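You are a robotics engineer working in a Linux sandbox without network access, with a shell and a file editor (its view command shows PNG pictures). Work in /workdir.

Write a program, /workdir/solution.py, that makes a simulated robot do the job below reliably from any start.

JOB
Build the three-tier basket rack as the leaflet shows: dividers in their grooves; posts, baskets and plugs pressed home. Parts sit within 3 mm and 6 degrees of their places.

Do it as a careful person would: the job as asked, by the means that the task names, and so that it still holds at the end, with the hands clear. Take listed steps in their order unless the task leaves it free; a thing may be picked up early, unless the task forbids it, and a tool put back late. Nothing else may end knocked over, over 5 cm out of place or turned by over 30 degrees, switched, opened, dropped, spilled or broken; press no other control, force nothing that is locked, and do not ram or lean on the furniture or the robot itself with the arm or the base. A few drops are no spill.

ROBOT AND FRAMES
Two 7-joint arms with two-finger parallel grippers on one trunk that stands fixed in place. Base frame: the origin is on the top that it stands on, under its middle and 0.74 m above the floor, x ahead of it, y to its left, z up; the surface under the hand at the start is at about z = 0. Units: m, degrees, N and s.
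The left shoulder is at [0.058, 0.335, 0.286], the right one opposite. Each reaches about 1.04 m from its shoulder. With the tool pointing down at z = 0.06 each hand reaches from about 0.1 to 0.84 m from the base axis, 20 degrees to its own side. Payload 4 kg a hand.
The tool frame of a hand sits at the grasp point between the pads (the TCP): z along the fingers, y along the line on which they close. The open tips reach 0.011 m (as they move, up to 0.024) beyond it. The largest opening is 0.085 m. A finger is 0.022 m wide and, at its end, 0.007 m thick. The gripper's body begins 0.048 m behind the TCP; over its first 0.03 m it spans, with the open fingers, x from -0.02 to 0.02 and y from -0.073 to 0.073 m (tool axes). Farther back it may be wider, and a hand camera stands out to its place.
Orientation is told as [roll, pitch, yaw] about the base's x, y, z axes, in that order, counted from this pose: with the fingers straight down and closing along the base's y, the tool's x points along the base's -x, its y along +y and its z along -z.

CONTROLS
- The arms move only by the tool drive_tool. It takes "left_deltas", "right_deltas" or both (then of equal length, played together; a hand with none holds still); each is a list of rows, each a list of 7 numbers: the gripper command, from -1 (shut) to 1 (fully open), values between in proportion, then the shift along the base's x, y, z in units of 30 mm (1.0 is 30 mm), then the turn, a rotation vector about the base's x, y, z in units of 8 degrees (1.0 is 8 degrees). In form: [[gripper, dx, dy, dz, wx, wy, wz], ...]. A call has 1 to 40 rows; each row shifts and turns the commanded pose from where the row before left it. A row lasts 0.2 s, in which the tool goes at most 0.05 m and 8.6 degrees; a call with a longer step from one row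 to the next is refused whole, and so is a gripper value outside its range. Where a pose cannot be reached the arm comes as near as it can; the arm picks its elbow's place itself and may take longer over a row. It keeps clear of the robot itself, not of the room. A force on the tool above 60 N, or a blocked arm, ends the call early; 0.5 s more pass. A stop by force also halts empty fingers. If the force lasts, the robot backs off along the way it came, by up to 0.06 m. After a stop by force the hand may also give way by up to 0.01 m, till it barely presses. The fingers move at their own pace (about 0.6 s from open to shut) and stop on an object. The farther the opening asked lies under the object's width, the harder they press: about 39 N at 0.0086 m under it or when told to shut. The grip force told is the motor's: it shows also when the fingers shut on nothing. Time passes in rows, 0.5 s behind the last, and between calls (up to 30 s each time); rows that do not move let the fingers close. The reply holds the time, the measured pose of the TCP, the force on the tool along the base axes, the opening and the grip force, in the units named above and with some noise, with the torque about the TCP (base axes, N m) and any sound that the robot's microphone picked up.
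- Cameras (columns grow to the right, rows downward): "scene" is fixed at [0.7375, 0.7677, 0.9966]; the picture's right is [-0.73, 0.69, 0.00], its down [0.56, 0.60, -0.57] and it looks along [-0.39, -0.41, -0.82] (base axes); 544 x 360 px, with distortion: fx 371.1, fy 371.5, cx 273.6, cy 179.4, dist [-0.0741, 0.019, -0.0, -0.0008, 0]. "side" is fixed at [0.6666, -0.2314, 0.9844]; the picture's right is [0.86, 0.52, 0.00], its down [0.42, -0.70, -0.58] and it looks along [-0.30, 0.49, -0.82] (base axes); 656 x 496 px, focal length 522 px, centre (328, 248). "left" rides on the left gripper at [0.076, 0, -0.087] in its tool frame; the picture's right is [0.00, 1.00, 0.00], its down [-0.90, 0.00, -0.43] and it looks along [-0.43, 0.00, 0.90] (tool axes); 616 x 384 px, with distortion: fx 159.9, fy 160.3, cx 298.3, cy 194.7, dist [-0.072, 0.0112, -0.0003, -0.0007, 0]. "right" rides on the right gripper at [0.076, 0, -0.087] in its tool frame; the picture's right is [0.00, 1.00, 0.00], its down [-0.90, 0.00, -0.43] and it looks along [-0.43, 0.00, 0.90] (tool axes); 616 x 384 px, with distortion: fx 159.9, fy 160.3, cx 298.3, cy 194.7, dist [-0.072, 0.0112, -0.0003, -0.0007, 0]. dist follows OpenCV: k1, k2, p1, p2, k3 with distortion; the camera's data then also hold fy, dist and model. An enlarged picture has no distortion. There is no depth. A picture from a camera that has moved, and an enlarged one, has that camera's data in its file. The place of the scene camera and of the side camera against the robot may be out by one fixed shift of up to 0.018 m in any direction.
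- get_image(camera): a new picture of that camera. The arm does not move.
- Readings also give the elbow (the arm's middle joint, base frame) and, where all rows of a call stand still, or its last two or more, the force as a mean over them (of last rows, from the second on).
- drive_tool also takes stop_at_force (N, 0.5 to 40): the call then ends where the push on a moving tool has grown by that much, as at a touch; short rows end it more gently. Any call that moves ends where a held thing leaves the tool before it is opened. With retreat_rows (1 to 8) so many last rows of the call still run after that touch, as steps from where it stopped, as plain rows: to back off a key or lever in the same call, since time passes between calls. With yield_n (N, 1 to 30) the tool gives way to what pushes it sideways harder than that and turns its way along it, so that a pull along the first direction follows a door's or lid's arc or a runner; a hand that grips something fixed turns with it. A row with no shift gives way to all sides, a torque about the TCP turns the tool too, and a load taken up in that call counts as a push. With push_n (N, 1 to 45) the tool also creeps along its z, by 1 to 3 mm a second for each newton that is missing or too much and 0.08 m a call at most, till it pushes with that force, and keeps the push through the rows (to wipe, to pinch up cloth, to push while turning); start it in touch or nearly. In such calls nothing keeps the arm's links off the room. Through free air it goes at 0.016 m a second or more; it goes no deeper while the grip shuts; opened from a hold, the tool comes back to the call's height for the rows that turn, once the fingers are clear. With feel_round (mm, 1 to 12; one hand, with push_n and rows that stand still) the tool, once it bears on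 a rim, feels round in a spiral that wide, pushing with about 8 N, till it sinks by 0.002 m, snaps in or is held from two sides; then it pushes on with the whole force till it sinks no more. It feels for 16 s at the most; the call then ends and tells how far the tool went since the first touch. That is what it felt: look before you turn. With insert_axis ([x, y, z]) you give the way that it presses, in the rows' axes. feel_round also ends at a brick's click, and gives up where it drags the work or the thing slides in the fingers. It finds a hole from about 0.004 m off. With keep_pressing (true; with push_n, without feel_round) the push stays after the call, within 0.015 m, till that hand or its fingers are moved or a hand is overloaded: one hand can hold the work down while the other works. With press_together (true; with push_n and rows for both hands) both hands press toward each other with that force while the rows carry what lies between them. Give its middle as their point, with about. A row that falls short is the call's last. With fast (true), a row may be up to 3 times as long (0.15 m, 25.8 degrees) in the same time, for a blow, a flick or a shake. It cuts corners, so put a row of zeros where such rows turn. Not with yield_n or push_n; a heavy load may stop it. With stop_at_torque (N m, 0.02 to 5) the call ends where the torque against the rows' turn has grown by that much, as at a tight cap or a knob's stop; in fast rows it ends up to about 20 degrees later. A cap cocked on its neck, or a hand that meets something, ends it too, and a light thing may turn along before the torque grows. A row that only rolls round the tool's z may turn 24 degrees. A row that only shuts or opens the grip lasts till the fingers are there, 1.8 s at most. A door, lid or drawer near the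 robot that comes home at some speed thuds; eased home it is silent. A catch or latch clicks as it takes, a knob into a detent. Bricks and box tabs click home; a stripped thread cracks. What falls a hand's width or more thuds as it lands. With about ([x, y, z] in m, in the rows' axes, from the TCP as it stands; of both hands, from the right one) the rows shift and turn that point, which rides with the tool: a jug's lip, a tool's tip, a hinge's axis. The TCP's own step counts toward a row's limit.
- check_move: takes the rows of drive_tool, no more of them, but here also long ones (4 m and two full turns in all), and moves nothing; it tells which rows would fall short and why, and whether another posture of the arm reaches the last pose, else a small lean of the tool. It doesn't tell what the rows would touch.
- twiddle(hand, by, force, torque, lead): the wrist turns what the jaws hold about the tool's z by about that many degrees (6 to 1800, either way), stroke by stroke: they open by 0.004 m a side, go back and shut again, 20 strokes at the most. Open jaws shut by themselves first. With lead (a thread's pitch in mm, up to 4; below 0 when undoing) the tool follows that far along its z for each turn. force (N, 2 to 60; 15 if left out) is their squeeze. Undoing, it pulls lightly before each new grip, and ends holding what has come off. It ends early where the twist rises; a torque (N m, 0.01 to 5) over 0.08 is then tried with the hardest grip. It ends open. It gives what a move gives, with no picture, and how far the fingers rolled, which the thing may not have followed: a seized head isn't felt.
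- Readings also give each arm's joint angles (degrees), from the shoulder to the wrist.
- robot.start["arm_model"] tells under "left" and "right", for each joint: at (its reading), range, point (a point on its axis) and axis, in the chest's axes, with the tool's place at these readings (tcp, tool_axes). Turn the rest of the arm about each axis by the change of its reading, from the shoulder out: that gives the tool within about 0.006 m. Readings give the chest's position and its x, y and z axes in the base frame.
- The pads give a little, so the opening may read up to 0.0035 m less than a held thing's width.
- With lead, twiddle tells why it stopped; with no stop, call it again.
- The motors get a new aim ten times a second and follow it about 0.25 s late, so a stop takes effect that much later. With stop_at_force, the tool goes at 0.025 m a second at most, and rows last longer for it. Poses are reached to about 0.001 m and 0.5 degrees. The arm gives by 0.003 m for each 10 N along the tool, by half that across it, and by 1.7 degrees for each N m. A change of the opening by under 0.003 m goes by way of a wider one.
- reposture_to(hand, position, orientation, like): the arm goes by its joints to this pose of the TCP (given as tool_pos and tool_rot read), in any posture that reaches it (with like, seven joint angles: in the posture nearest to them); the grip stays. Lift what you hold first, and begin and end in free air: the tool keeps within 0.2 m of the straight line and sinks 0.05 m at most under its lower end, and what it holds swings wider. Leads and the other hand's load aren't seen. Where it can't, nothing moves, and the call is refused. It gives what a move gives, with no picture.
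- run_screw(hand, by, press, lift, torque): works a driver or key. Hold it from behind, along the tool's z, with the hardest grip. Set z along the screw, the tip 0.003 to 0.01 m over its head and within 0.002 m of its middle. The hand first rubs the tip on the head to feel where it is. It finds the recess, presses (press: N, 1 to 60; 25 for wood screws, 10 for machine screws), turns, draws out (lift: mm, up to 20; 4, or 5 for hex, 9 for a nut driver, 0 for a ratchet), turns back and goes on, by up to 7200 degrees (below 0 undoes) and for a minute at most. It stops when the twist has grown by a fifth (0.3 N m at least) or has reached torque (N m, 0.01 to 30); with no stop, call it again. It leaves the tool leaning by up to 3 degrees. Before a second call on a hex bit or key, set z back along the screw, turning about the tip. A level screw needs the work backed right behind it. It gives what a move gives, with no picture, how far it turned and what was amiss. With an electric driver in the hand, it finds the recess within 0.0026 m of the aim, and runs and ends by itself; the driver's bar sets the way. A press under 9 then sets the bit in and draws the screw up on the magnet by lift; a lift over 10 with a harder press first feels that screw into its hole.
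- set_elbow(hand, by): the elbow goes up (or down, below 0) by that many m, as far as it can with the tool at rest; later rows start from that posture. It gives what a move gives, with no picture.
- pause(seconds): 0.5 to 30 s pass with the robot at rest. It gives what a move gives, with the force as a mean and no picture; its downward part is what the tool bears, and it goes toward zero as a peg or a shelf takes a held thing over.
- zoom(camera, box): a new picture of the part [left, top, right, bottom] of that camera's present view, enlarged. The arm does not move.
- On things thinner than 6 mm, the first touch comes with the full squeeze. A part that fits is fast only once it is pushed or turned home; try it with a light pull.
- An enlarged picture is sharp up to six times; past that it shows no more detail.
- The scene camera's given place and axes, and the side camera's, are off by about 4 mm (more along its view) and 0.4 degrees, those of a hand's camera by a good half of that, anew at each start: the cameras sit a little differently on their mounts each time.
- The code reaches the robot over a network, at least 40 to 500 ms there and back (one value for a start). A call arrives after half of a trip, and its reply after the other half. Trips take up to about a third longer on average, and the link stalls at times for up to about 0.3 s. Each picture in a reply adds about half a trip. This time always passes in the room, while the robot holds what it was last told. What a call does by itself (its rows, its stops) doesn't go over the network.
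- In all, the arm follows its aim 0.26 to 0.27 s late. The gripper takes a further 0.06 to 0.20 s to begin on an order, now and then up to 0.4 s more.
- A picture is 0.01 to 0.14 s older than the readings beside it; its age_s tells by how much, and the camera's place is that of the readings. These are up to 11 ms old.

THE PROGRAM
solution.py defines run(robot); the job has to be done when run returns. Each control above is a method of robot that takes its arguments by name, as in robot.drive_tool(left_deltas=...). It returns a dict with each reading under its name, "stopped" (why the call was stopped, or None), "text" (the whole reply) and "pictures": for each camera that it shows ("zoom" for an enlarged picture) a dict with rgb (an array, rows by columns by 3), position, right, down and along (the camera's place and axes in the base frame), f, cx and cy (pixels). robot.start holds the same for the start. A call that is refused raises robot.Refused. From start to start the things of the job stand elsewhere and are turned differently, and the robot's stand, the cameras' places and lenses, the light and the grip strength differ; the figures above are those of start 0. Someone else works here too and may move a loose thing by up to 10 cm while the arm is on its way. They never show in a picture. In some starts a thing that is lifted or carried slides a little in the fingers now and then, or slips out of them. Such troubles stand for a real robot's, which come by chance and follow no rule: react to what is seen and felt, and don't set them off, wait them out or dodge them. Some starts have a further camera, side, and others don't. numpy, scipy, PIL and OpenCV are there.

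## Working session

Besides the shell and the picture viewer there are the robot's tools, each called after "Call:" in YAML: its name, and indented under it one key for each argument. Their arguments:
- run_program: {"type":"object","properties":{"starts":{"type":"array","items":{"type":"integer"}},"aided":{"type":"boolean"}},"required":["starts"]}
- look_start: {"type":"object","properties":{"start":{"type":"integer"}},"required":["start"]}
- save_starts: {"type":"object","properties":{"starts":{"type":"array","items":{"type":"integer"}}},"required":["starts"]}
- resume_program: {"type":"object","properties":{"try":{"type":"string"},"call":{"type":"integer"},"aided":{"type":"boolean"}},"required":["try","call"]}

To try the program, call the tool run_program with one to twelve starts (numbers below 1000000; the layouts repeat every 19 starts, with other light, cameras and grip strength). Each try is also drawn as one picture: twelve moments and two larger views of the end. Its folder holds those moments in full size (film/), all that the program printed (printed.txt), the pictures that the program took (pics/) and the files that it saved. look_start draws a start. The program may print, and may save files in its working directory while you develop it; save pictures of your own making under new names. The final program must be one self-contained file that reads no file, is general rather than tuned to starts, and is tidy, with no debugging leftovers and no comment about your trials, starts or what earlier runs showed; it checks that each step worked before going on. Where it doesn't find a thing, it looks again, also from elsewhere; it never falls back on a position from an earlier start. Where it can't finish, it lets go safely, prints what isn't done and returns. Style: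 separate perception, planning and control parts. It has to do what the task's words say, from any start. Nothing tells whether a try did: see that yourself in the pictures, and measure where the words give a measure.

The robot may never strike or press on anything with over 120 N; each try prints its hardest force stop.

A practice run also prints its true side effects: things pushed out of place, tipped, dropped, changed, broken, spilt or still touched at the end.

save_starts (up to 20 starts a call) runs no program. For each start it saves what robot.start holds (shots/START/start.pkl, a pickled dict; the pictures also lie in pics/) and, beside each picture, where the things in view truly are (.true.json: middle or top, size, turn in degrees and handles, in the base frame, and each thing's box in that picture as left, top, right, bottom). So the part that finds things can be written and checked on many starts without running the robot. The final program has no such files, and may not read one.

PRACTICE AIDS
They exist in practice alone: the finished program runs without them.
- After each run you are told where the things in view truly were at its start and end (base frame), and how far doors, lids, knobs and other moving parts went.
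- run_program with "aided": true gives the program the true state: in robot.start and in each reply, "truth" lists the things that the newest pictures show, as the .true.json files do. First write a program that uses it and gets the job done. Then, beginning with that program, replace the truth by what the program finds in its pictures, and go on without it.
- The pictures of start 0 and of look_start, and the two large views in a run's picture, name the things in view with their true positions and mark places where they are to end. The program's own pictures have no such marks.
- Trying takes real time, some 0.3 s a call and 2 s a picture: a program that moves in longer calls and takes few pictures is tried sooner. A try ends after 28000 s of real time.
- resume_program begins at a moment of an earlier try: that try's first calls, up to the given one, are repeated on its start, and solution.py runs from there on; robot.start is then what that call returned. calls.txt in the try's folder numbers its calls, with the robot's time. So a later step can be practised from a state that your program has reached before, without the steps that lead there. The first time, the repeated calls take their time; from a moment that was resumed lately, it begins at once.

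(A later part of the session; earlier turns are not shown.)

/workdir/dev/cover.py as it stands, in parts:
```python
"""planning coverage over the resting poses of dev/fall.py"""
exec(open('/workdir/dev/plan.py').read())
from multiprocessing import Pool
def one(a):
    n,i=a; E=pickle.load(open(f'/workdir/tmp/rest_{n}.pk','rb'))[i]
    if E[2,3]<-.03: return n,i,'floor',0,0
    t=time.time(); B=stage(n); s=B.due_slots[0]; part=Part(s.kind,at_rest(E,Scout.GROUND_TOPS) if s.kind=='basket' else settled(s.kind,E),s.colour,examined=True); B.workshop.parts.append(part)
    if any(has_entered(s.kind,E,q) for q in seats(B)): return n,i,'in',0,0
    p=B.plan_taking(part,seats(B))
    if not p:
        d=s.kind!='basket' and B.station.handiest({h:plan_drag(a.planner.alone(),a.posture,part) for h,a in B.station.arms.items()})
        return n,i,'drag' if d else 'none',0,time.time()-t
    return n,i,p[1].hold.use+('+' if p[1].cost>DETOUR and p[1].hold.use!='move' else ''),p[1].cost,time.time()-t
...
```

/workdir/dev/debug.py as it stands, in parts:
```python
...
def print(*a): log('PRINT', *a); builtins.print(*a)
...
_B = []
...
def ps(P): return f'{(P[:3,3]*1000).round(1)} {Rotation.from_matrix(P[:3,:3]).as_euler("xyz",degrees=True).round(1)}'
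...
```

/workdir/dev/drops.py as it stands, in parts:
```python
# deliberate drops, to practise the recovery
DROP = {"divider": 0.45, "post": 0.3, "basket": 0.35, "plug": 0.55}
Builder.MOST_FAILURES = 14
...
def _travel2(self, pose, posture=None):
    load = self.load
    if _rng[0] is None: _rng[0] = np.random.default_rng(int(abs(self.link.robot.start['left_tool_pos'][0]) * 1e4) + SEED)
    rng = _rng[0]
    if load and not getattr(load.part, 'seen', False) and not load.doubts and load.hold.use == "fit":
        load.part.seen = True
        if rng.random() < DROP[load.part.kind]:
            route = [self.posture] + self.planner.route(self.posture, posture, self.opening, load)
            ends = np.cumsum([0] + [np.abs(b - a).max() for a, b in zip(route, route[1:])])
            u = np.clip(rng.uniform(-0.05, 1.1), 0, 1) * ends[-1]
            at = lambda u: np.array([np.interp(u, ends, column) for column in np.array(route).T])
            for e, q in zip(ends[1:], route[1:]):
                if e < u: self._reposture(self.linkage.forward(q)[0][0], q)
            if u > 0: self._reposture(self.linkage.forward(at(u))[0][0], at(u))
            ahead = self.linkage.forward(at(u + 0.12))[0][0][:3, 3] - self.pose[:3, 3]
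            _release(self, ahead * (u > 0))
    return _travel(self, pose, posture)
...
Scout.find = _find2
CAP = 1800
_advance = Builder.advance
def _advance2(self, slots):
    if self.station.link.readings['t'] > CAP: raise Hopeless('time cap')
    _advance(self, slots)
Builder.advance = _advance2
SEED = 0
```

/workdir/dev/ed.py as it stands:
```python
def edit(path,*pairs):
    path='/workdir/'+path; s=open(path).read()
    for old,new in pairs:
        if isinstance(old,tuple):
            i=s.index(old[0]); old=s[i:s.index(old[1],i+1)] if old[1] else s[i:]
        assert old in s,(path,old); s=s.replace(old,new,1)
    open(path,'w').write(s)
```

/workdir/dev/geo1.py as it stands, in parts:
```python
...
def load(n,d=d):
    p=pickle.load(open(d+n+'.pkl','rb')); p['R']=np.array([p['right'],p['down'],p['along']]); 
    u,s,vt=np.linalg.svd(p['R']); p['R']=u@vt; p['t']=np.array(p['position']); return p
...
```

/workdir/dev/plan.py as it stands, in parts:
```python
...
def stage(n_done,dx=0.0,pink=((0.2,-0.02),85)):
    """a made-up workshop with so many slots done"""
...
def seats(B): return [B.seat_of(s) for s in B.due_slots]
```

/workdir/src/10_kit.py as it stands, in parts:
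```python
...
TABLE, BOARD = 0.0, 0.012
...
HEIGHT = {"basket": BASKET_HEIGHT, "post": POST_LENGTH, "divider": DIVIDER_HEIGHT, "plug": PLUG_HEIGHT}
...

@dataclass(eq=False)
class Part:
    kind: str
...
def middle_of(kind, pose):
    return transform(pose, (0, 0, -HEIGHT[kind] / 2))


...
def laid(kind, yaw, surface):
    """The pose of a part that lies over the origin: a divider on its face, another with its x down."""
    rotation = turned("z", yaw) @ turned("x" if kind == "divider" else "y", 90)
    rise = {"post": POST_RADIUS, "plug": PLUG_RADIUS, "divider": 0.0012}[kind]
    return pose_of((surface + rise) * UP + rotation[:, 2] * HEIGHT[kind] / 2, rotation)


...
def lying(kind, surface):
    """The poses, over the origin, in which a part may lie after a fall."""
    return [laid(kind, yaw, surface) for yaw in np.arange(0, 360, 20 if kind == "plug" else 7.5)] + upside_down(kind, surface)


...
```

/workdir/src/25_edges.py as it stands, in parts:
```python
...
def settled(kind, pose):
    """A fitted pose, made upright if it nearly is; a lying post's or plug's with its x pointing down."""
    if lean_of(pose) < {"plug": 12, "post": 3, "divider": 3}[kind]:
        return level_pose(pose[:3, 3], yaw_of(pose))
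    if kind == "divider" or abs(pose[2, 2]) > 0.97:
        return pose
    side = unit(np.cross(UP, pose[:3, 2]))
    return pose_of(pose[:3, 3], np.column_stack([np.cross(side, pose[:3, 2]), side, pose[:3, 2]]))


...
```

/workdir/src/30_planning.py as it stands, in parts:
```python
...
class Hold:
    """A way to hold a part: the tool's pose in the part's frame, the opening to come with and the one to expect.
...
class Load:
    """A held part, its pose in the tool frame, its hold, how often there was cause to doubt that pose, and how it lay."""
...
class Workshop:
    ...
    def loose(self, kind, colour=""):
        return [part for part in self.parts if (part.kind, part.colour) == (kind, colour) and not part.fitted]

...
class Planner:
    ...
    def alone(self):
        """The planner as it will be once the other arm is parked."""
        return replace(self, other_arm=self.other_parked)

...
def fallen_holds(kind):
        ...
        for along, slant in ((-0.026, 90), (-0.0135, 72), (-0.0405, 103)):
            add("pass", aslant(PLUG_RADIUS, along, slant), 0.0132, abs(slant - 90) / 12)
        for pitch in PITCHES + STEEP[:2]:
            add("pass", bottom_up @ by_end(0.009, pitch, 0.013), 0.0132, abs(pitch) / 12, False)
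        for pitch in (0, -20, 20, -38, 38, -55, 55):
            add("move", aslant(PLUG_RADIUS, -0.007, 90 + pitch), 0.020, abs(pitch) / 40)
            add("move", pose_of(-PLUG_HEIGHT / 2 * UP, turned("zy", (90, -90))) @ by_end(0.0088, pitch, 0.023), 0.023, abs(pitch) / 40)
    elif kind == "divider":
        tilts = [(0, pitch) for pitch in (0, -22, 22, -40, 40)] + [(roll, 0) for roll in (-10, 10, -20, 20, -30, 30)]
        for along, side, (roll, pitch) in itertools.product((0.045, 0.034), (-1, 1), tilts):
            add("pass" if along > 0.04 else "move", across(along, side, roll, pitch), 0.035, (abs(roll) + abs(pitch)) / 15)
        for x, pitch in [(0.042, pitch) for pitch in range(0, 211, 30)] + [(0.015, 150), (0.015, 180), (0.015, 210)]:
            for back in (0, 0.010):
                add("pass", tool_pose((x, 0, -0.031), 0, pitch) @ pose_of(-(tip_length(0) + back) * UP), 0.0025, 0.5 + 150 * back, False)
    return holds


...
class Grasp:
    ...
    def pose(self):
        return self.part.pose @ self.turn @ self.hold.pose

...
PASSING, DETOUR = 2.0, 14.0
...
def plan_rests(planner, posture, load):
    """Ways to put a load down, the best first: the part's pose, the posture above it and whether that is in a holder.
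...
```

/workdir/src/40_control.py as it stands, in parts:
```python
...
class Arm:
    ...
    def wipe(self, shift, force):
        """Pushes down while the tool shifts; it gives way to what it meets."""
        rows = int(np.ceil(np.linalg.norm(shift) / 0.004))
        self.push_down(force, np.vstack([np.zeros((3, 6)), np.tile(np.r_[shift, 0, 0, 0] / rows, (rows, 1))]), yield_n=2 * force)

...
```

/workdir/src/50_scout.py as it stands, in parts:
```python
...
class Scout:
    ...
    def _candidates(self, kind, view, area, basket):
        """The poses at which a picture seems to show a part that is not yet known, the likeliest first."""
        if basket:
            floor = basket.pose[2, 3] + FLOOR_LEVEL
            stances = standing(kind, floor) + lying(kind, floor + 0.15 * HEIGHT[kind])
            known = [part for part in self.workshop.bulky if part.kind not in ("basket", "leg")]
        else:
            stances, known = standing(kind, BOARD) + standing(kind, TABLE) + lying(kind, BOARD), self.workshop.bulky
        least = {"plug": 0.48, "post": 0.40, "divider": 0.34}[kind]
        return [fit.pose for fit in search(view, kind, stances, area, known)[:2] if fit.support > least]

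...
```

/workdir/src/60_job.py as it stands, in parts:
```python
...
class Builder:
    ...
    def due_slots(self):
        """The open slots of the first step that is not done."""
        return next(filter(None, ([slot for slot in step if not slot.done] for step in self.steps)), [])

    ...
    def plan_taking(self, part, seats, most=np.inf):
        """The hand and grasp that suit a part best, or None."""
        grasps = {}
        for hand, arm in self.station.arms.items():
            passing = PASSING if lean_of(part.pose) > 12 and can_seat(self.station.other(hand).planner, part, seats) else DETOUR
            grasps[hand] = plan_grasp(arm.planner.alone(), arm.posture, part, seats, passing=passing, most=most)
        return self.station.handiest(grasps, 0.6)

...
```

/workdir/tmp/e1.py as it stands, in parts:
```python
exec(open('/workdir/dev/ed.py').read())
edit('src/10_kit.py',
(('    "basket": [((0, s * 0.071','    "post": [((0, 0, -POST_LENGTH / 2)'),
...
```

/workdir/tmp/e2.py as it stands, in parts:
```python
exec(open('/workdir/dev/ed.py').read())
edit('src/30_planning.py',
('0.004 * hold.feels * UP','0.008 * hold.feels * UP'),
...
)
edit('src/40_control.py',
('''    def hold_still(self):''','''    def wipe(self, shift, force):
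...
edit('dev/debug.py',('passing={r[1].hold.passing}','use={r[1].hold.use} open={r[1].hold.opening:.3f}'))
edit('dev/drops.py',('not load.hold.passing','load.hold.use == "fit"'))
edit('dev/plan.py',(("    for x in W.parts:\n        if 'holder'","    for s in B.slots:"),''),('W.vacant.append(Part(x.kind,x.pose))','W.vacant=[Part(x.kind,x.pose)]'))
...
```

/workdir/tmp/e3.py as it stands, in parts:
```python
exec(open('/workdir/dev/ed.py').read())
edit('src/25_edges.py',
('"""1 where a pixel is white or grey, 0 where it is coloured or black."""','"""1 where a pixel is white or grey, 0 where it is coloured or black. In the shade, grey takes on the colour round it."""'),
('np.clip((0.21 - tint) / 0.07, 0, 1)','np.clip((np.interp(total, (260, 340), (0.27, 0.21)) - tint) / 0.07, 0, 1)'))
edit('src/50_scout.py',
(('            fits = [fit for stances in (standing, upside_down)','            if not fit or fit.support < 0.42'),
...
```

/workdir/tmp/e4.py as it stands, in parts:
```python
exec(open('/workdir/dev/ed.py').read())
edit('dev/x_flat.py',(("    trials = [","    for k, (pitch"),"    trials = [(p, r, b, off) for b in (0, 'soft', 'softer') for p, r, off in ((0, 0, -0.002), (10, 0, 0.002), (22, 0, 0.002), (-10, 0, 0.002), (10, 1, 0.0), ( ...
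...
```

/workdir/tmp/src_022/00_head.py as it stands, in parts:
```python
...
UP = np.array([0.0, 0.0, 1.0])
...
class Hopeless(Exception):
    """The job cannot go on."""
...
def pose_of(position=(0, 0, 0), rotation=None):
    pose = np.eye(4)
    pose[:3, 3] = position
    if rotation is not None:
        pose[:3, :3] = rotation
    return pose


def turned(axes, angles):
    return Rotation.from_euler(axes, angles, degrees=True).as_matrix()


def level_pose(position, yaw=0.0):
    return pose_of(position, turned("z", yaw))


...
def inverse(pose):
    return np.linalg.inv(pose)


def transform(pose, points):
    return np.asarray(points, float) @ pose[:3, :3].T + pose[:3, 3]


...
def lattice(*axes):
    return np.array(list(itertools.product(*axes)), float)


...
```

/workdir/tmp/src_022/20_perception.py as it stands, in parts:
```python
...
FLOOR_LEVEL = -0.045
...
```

Call:
run_program:
  starts: [42]
  aided: true

```text
start 42: the program ran to its end; ended at 314 s after 207 calls; force stops 0; side effects: none; picture: runs/028_start42/film.png
truly, at the start (base frame, m): grey divider middle [0.385, 0.55, 0.037], turned 90.0 degrees; grey divider middle [0.385, 0.595, 0.037], turned 90.0 degrees; grey divider middle [0.385, 0.64, 0.037], turned 90.0 degrees; grey divider middle [0.385, 0.685, 0.037], turned 90.0 degrees; pink basket middle [0.218, -0.12, 0.036], turned 107.0 degrees; yellow basket middle [0.218, 0.605, 0.036], turned 90.0 degrees; short post middle [0.415, -0.105, 0.067], turned 90.0 degrees; short post middle [0.415, -0.059, 0.067], turned 90.0 degrees; short post middle [0.415, -0.013, 0.067], turned 90.0 degrees; short post middle [0.415, 0.033, 0.067], turned 90.0 degrees; short post middle [0.35, -0.105, 0.067], turned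 90.0 degrees; short post middle [0.35, -0.059, 0.067], turned 90.0 degrees; short post middle [0.35, -0.013, 0.067], turned 90.0 degrees; short post middle [0.35, 0.033, 0.067], turned 90.0 degrees; domed plug middle [0.349, 0.227, 0.024], turned 164.0 degrees; domed plug middle [0.397, 0.314, 0.024], turned -44.0 degrees
truly, at the end (base frame, m): grey divider middle [0.378, 0.471, 0.013], turned -68.0 degrees; grey divider middle [0.385, 0.595, 0.037], turned 90.0 degrees; grey divider middle [0.385, 0.64, 0.037], turned 90.0 degrees; grey divider middle [0.385, 0.685, 0.037], turned 90.0 degrees; pink basket middle [0.218, -0.12, 0.036], turned 107.0 degrees; yellow basket middle [0.218, 0.605, 0.036], turned 90.0 degrees; short post middle [0.415, -0.105, 0.067], turned 90.0 degrees; short post middle [0.415, -0.059, 0.067], turned 90.0 degrees; short post middle [0.415, -0.013, 0.067], turned 90.0 degrees; short post middle [0.415, 0.033, 0.067], turned 90.0 degrees; short post middle [0.35, -0.105, 0.067], turned 90.0 degrees; short post middle [0.35, -0.059, 0.067], turned 90.0 degrees; short post middle [0.35, -0.013, 0.067], turned 90.0 degrees; short post middle [0.35, 0.033, 0.067], turned 90.0 degrees; domed plug middle [0.349, 0.227, 0.024], turned 164.0 degrees; domed plug middle [0.397, 0.314, 0.024], turned -44.0 degrees
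spot [0.37 0.46 0.03]
pitch 0 roll 0 back 0 off -0.002: touch -1.6 end 0.3 F 4.3 w 36.4
pitch 10 roll 0 back 0 off 0.002: touch -1.7 end 0.2 F 4.5 w 36.1
pitch -22 roll 0 back 0 off 0.002: touch -1.8 end 0.4 F 4.0 w 36.1
pitch -10 roll 0 back 0 off 0.002: touch -1.7 end 0.6 F 4.9 w 36.2
pitch 10 roll 1 back 0 off 0.0: touch -1.3 end 0.6 F 4.8 w 35.9
pitch 10 roll -1 back 0 off 0: touch -1.4 end 0.6 F 4.0 w 35.5
pitch -22 roll 2 back 0 off 0: touch -0.8 end 1.0 F 5.1 w 34.7
pitch -22 roll -2 back 0 off 0: touch -0.8 end 3.4 F 1.3 w 0.0
pitch 0 roll 0 back 0 off 0.002: touch -1.8 end 0.3 F 5.4 w 36.5
   first 36.4 18.2
pitch 0 roll 0 back soft off -0.002: touch -2.0 end 0.6 F 4.4 w 36.4
   first 35.9 19.4
pitch 10 roll 0 back soft off 0.002: touch -1.8 end 0.6 F 4.2 w 35.9
   first 35.9 18.8
pitch -22 roll 0 back soft off 0.002: touch -1.7 end 0.3 F 3.4 w 35.9
   first 35.8 18.9
pitch -10 roll 0 back soft off 0.002: touch -1.9 end 0.2 F 5.2 w 35.8
   first 36.1 19.0
pitch 10 roll 1 back soft off 0.0: touch -1.5 end 0.4 F 3.9 w 36.1
   first 35.8 21.7
pitch 10 roll -1 back soft off 0: touch -1.7 end 0.8 F 4.9 w 35.8
   first 35.6 19.1
pitch -22 roll 2 back soft off 0: touch -0.9 end 1.1 F 5.9 w 35.3
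   first 35.4 19.1
pitch -22 roll -2 back soft off 0: touch -0.9 end 0.8 F 4.3 w 35.4
   first 30.2 3.3
pitch 0 roll 0 back soft off 0.002: touch -1.7 end 3.2 F 10.7 w 0.2
   first 36.3 11.4
pitch 0 roll 0 back softer off -0.002: touch -1.9 end 4.0 F 13.8 w 13.5
   first 35.9 9.4
pitch 10 roll 0 back softer off 0.002: touch -1.6 end 0.2 F 5.6 w 35.9
   first 35.9 9.4
pitch -22 roll 0 back softer off 0.002: touch -1.6 end 0.3 F 4.6 w 35.9
   first 36.2 10.0
pitch -10 roll 0 back softer off 0.002: touch -1.9 end 0.5 F 4.5 w 36.2
   first 36.2 9.2
pitch 10 roll 1 back softer off 0.0: touch -1.4 end 0.6 F 5.8 w 36.2
   first 35.9 8.6
pitch 10 roll -1 back softer off 0: touch -1.5 end 0.5 F 4.8 w 35.9
   first 35.8 8.4
pitch -22 roll 2 back softer off 0: touch -0.9 end 2.9 F 8.1 w 0.0
   first 35.5 5.6
pitch -22 roll -2 back softer off 0: touch -0.6 end 1.2 F 4.1 w 35.5
   first 34.4 7.5
pitch 0 roll 0 back softer off 0.002: touch -1.7 end 3.3 F 13.1 w 0.1
```

```bash
cd /workdir; cat > tmp/t.py <<'E'
exec(open('/workdir/dev/plan.py').read())
for kind,ns in (('divider',(0,1,7,13)),('post',(2,3,4,5,8,9,10,11)),('plug',(14,15,16,17)),('basket',(6,12))):
    C=Counter()
    for n in ns:
        W=stage(n).workshop
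        for E in pickle.load(open(f'tmp/rest_{n}.pk','rb')):
            m=middle_of(kind,E); where='out'; h=m[2]-BOARD
            for b in W.parts:
                l=transform(inverse(b.pose),m)
                if b.kind=='basket' and abs(l[0])<.11 and abs(l[1])<.066 and -0.05<l[2]<0.055: where='in' if b in W.open_baskets else 'under'; h=l[2]-FLOOR_LEVEL
            if m[2]<-.02: C['floor']+=1; continue
            a=lambda v:int(round(np.degrees(np.arcsin(min(1,abs(v))))/15)*15)
            C[(where,int(round(h*100)),a(E[2,2]))+((a(E[2,0]),) if kind in('divider','basket') else ())]+=1
    print(kind,sum(C.values()),' '.join(f'{k}:{v}'.replace(' ','').replace("'",'') for k,v in C.most_common(22)))
E
OMP_NUM_THREADS=1 python tmp/t.py
```

```text
divider 240 (out,0,0,0):77 (out,2,0,0):42 (in,3,0,30):26 (in,0,0,0):23 (out,1,30,0):22 (out,2,45,0):8 (in,4,0,0):5 (in,2,0,30):5 (in,2,0,15):4 (out,6,0,0):4 (in,3,15,30):3 (out,5,15,45):2 (out,2,60,0):2 (in,4,60,30):2 (in,2,15,15):2 (out,1,15,0):2 (in,5,75,15):1 (in,6,90,0):1 (out,4,90,0):1 (out,3,45,30):1 (out,4,15,30):1 (out,0,15,15):1
post 480 (out,1,0):204 (out,7,90):67 (out,5,90):55 (out,2,0):18 (out,0,0):17 (in,1,0):16 (in,10,90):13 (out,11,90):12 (in,4,45):10 (out,22,90):10 (out,2,15):9 (out,4,30):8 (in,3,30):7 (out,4,90):7 (out,4,45):6 floor:5 (out,1,15):3 (in,5,90):3 (out,5,75):2 (out,0,15):2 (in,4,30):2 (out,6,0):1
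plug 240 (out,1,90):78 (out,1,15):31 (out,0,90):22 floor:19 (out,28,90):16 (in,1,15):12 (out,1,30):11 (in,1,0):9 (out,0,15):8 (in,6,90):7 (out,2,90):7 (in,1,90):6 (out,1,0):5 (out,0,0):4 (in,6,75):1 (out,3,90):1 (in,1,30):1 (in,5,30):1 (out,0,45):1
basket 120 (out,2,90,0):74 (out,17,90,0):5 (out,13,15,0):4 (out,12,60,30):4 (in,10,60,30):4 (out,27,90,0):4 (out,13,60,30):3 (out,12,30,0):2 (out,11,30,30):2 (out,10,30,60):2 (out,16,90,0):2 (out,24,45,15):2 (out,22,60,30):2 (out,12,15,30):1 (out,13,60,15):1 (out,16,75,15):1 (out,10,45,45):1 (out,4,75,0):1 (out,13,15,15):1 (out,24,60,15):1 (out,24,60,30):1 (out,5,75,0):1
```

```bash
cd /workdir; cat > tmp/e5.py <<'E'
exec(open('/workdir/dev/ed.py').read())
edit('src/10_kit.py',
('''@dataclass(eq=False)
class Slot:''','''def propped(kind, surface):
    """The poses, over the origin, in which a long part may lie with one end or both on a basket's rim."""
    tilts = {"post": [(35, 0.030)], "divider": [(-30, 0.030), (30, 0.030), (0, 0.042)], "plug": []}[kind]
    return [pose_of((surface + rise) * UP, turned("yz", (tilt, yaw))) @ laid(kind, 0, 0)
            for tilt, rise in tilts for yaw in np.arange(0, 360, 7.5)]


@dataclass(eq=False)
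class Slot:'''))
edit('src/50_scout.py',('lying(kind, floor + 0.15 * HEIGHT[kind])','lying(kind, floor + 0.002) + propped(kind, floor)'))
edit('src/25_edges.py',
('"""A fitted pose, made upright if it nearly is; a lying','"""A fitted pose, made upright or flat if it nearly is; a lying'),
('''    if kind == "divider" or abs(pose[2, 2]) > 0.97:
''','''    if kind == "divider" and abs(pose[2, 1]) > np.cos(np.radians(6)):
        middle = pose_of(middle_of(kind, pose))
        return middle @ pose_of(rotation=Rotation.from_rotvec(np.cross(pose[:3, 1] * pose[2, 1], UP)).as_matrix()) @ inverse(middle) @ pose
    if kind == "divider" or abs(pose[2, 2]) > 0.97:
'''),
('{"plug": 12, "post": 3, "divider": 3}[kind]','(12 if kind == "plug" else 3)'))
edit('src/30_planning.py',
('tilts = [(0, pitch) for pitch in (0, -22, 22, -40, 40)] + [(roll, 0) for roll in (-10, 10, -20, 20, -30, 30)]',
 'tilts = np.vstack([lattice((0,), (-12, 12, -24, 24, -40, 40)), lattice((-10, 10, -20, 20, -30, 30), (-12, 12))]'))
edit('src/40_control.py',('Pushes down while the tool shifts; it gives way to what it meets.','Pushes down while the tool shifts, until something holds it back.'),('yield_n=2 * force','stop_at_force=3 * force'))
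E
python tmp/e5.py; cat dev/fake.py | cut -c1-210 | head -70; cat > tmp/t.py <<'E'
exec(open('/workdir/dev/plan.py').read())
rng=np.random.default_rng(0)
for n,idx in ((13,range(8)),(1,range(3)),(15,range(4)),(10,range(4))):
  for i in idx:
    E=pickle.load(open(f'tmp/rest_{n}.pk','rb'))[i]
    if E[2,3]<-.02: continue
    B=stage(n); s=B.due_slots[0]; part=Part(s.kind,settled(s.kind,E),examined=True); B.workshop.parts.append(part)
    for p in B.workshop.loose('plug')[:3]:
        if p is not part: p.pose=level_pose((rng.uniform(.34,.45),rng.uniform(.2,.46),.035))
    p=B.plan_taking(part,seats(B))
    if not p: continue
    arm=B.station.arms[p[0]]; g=p[1]; load=Load(part,inverse(g.hold.pose),g.hold,1,part.pose@g.turn); t=time.time()
    R=list(plan_rests(arm.planner.alone(),g.posture,load)); out='none suits'
    for k,r in enumerate(R):
        part.pose=settled(s.kind,r[0]); q=B.plan_taking(part,seats(B),DETOUR)
        if q: out=f'{k} {ps(r[0])} {r[2]} -> {q[0]} {q[1].hold.use} {q[1].cost:.1f}'; break
    print(n,i,p[0],g.hold.use,f'{g.cost:.1f}',len(R),out,f'{time.time()-t:.1f}s')
E
OMP_NUM_THREADS=1 python tmp/t.py
```

```text
"""dry run of the job with an ideal robot and given perception: python dev/fake.py 0,1,2"""
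import sys,os,pickle,numpy as np,time,glob,json
os.makedirs('/workdir/tmp/fake',exist_ok=True); os.chdir('/workdir/tmp/fake')
SRC=''.join(open(f).read() for f in sorted(glob.glob('/workdir/src/*.py')))
exec(SRC+''.join(open('/workdir/dev/'+f).read() for f in os.environ.get('EXTRA','').split()))
class Fake:
    class Refused(Exception): pass
    def __init__(s,n):
        s.start=pickle.load(open(f'/workdir/shots/{n}/start.pkl','rb')); s.r=dict(s.start); s.r['text']=''; s.L={h:Linkage(s.start,h) for h in HANDS}
        s.q={h:np.radians(s.start[h+'_joint angles']) for h in HANDS}; s.width={h:0 for h in HANDS}; s.far=0; s.high=0; s.pics=0
    def out(s,h):
        P=s.L[h].forward(s.q[h])[0][0]
        s.r[h+'_tool_pos']=P[:3,3].round(4).tolist(); s.r[h+'_tool_rot']=Rotation.from_matrix(P[:3,:3]@FINGERS_DOWN).as_euler('xyz',degrees=True).round(1).tolist(); s.r[h+'_joint angles']=np.degrees(s.q[h]).rou
        if B and B[0].loaded_arm: s.far=max(s.far,P[0,3]); s.high=max(s.high,P[2,3])
        return dict(s.r,pictures={})
    def reposture_to(s,hand,position,orientation,like):
        s.r['text']=''; s.r['stopped']=None; s.r['t']+=0.8+0.052*np.abs(np.array(like)-np.degrees(s.q[hand])).max(); s.q[hand]=np.radians(like); return s.out(hand)
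    def drive_tool(s,left_deltas=None,right_deltas=None,**kw):
        h='left' if left_deltas else 'right'; rows=np.array(left_deltas or right_deltas); P=s.L[h].forward(s.q[h])[0][0]
        d=rows[:,1:4].sum(0)*0.03; s.r['stopped']=None; arm=B[0].station.arms[h]
        if kw.get('stop_at_force') in (3,4) and d[2]<0: d[2]+=0.008 if kw['stop_at_force']==4 else 0.004; s.r['stopped']='force'
        if kw.get('stop_at_force')==2.5: d*=0.75
        P[:3,3]+=d; s.q[h]=s.L[h].solve(P,near=s.q[h])[0][0]; s.r['t']+=0.2*len(rows)+0.7
        s.r['text']='heard: snap' if 'push_n' in kw else ''
        s.r[h+'_grip_width']=max(s.width[h],float(np.interp(rows[-1,0],Arm.COMMANDS,Arm.OPENINGS)))
        if rows[-1,0]>-1 and s.held.get(h): s.width[h]=0
        s.held[h]=rows[-1,0]==-1 and s.width[h]>0
        return s.out(h)
    held={}
    def zoom(s,camera,box):
        s.pics+=1; p=dict(s.start['pictures'][camera]); p['rgb']=p['rgb']*0; return dict(s.r,pictures={'zoom':p})
B=[]
def truth(n):
    T={}
    for f in glob.glob(f'/workdir/shots/{n}/pics/*.true.json'):
        j=json.load(open(f))
        for t in (j if isinstance(j,list) else next(v for v in j.values() if isinstance(v,list))): T[t['name'],tuple(t['centre'])]=t
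    return list(T.values())
def setup(n,R,plugs):
    T=truth(n); dx=0.05*(n==12)
    def tp(t):
        k=[k for k in HEIGHT if k in t['name']][0]; return level_pose(np.array(t['centre'])+(0,0,HEIGHT[k]/2),t['yaw']-90*(k=='divider'))
    def nb(s,colour,views):
        t=[t for t in T if colour in t['name']]
        if colour=='blue': s.workshop.add(Part('basket',s._calibrate(level_pose((0.218+dx,0.3,BLUE_TOP),90)),'blue',True))
        else: s.workshop.add(Part('basket',tp(t[0]) if t else level_pose((0.218+dx,0.62,0.06),90),colour))
    def note(s,kind,fits):
        P={'post':[level_pose((x+dx,y,0.1195)) for x in (.35,.415) for y in (-.105,-.059,-.013,.033)],'divider':[level_pose((.385+dx,y,.061)) for y in (.55,.595,.64,.685)],
           'plug':([tp(t) for t in T if 'plug' in t['name']]+[level_pose(p) for p in plugs])[:4]}[kind]
        rng=np.random.default_rng(n)
        for i,p in enumerate(P):
            s.workshop.add(Part(kind,p))
            if FALL and i%2==0:
                while True:
                    q=shifted(lying(kind,BOARD)[-rng.integers(1,18)*(1 if kind=='plug' else 2) if i else -1],(rng.uniform(.12,.46),rng.uniform(-.1,.6),0))
                    if len(s.workshop.near(middle_of(kind,q),0.03 if kind=='plug' else 0.06))==1: break
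                [x for x in s.workshop.parts if x.kind==kind][-1].pose=q
    globals()['search']=lambda *a,**k: []
    Scout.inspect=lambda s,kind,c,seat: seat
    def fd(s,kind,c,place,seats): print('FIND',kind); return None
    Scout.find=fd
    Scout._note_basket=nb; Scout._note=note
    Scout.confirm=lambda s,h,p: True
    Scout.measure_basket=lambda *a,**k: None
    Scout.measure_load=lambda *a,**k: None
    def cal(s,pose):
        for hand in HANDS:
            s.station.use(hand)
            for wrist, distance, slant in ((-100, 0.20, 10), (-30, 0.27, 45), (35, 0.32, 8), (100, 0.22, 30)):
                if not s.station.look(hand, transform(pose, BASKET_HULL), distance, slant, wrist=wrist): print('no calib look',hand,wrist)Traceback (most recent call last):
  File "/workdir/tmp/t.py", line 1, in <module>
    exec(open('/workdir/dev/plan.py').read())
    ~~~~^^^^^^^^^^^^^^^^^^^^^^^^^^^^^^^^^^^^^
  File "<string>", line 2, in <module>
  File "<string>", line 3, in <module>
  File "<string>", line 1363
    tilts = np.vstack([lattice((0,), (-12, 12, -24, 24, -40, 40)), lattice((-10, 10, -20, 20, -30, 30), (-12, 12))]
                     ^
SyntaxError: '(' was never closed
```

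```bash
cd /workdir; sed -i 's/-30, 30), (-12, 12))\]$/-30, 30), (-12, 12))])/' src/30_planning.py; (OMP_NUM_THREADS=1 python -u dev/fake.py 0,4,12,7 > tmp/fake.out 2>&1 &) ; OMP_NUM_THREADS=1 python tmp/t.py; cut -c1-200 tmp/fake.out
```

```text
13 0 left move 15.4 12 0 [232.   56.2  13.2] [ 90.     0.   -14.07] False -> right pass 3.2 0.5s
13 1 left pass 15.3 12 0 [231.9  56.3  13.2] [ 90.     0.   -14.44] False -> right pass 3.2 0.5s
13 2 left move 16.5 12 0 [220.7  62.7  13.2] [ 90.     0.   -44.98] False -> right pass 3.3 0.5s
13 3 left pass 15.3 11 0 [259.6  73.5  13.2] [113.21   0.34  73.39] False -> right pass 3.8 0.6s
13 4 left pass 15.2 11 0 [259.5  73.5  13.1] [113.39   0.    73.3 ] False -> right pass 3.8 0.6s
13 5 left move 15.3 12 0 [257.5  92.8  22.9] [-108.05  -12.98  -52.5 ] False -> right pass 3.6 1.1s
13 6 left move 15.6 12 0 [225.5  58.9  13.2] [ 90.     0.   -30.73] False -> right pass 3.3 0.5s
13 7 left pass 15.7 11 0 [244.2 103.7  13.2] [ 90.    0.  165.4] False -> right pass 3.4 0.5s
1 0 left pass 3.3 5 0 [316.8 107.8  13.2] [-90.     0.   119.87] False -> right pass 3.4 1.2s
1 1 left pass 3.4 3 0 [336.8 327.7  13.2] [ 90.     0.   -59.78] False -> right pass 3.2 0.4s
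1 2 left pass 3.1 3 0 [404.  436.2  13.2] [90.   -0.   14.21] False -> left pass 3.0 1.7s
15 0 left fit 1.0 11 0 [238.   80.   36.5] [   0.    0. -150.] False -> right fit 1.0 0.4s
15 1 left fit 0.8 11 0 [238.   80.   36.5] [   0.    0. -150.] False -> right fit 1.0 0.4s
15 2 left fit 1.1 11 0 [238.   80.   36.5] [ 0.  0. 75.] False -> right fit 1.0 0.4s
15 3 right pass 4.1 12 0 [227.5  78.3  30.4] [   0.     68.09 -170.73] False -> right pass 4.0 1.2s
10 0 left fit 4.2 12 0 [415.   33.  119.5] [ 0.  0. 15.] True -> left fit 1.7 1.3s
10 1 left pass 3.1 12 0 [190.2 101.7  20.5] [ -0.    89.98 155.57] False -> left pass 2.6 1.0s
10 2 right fit 2.4 13 0 [415.  -13.  119.5] [  0.   0. -30.] True -> left fit 1.8 1.3s
10 3 right pass 4.0 7 0 [190.3 102.   20.5] [  0.    89.98 155.18] False -> left pass 2.6 1.0s
The rack is built.
0 l2.7 l3.0 l1.4 l1.6 l2.3 l2.7 l1.5 l2.1 l1.4 l1.5 l1.6 l2.0 l0.9 l1.3 l3.1 l0.9 l0.7 l2.1 sim 686 wall 17 pics 34 far 0.49
The rack is built.
4 l2.7 l3.0 l1.4 l1.6 l2.3 l2.7 l1.6 l2.1 l1.4 l1.5 l1.6 l1.9 l0.9 l1.3 l3.1 l2.2 l0.7 l2.1 sim 684 wall 17 pics 34 far 0.49
The rack is built.
12 l1.9 l2.1 l1.3 l1.5 l1.9 l2.4 l1.1 l1.6 l1.4 l1.6 l1.7 l1.8 l1.1 l1.5 l2.9 l2.2 l2.7 l1.2 sim 679 wall 19 pics 34 far 0.50
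The rack is built.
7 l2.7 l3.0 l1.4 l1.6 l2.3 l2.7 l1.4 l2.1 l1.4 l1.5 l1.6 l1.9 l0.9 l1.3 l3.7 l3.0 l2.2 l2.2 sim 687 wall 18 pics 34 far 0.52
```

```bash
cd /workdir; cat > tmp/e6.py <<'E'
exec(open('/workdir/dev/ed.py').read())
edit('dev/drops.py',
('''        if rng.random() < DROP[load.part.kind]:''','''        if sum(s.done for s in _B[0].slots) in _window(self.link.robot):'''),
('rng.uniform(-0.05, 1.1)','rng.uniform(0.3, 1.1)'),
('DROP = {"divider": 0.45, "post": 0.3, "basket": 0.35, "plug": 0.55}','''WINDOWS = [(0, 1, 2), (1, 3, 4, 5), (6, 7, 8), (7, 9, 10, 11), (12, 13, 14), (13, 15, 16, 17)]
def _window(robot): return WINDOWS[int(round(abs(robot.start['left_tool_pos'][0]) * 1e4)) % len(WINDOWS)]'''),
("    _advance(self, slots)","    if sum(s.done for s in self.slots) > max(_window(self.station.link.robot)): raise Hopeless(f'window {_window(self.station.link.robot)} passed')\n    _advance(self, slots)"),
('CAP = 1800','CAP = 2200'),
('SEED = 0','SEED = 0\n_print = print\ndef print(*a):\n    if not str(a[0]).startswith("Not done"): _print(*a)'))
E
python tmp/e6.py; dev/build dev/drops.py
```

```text
2627 solution.py
```

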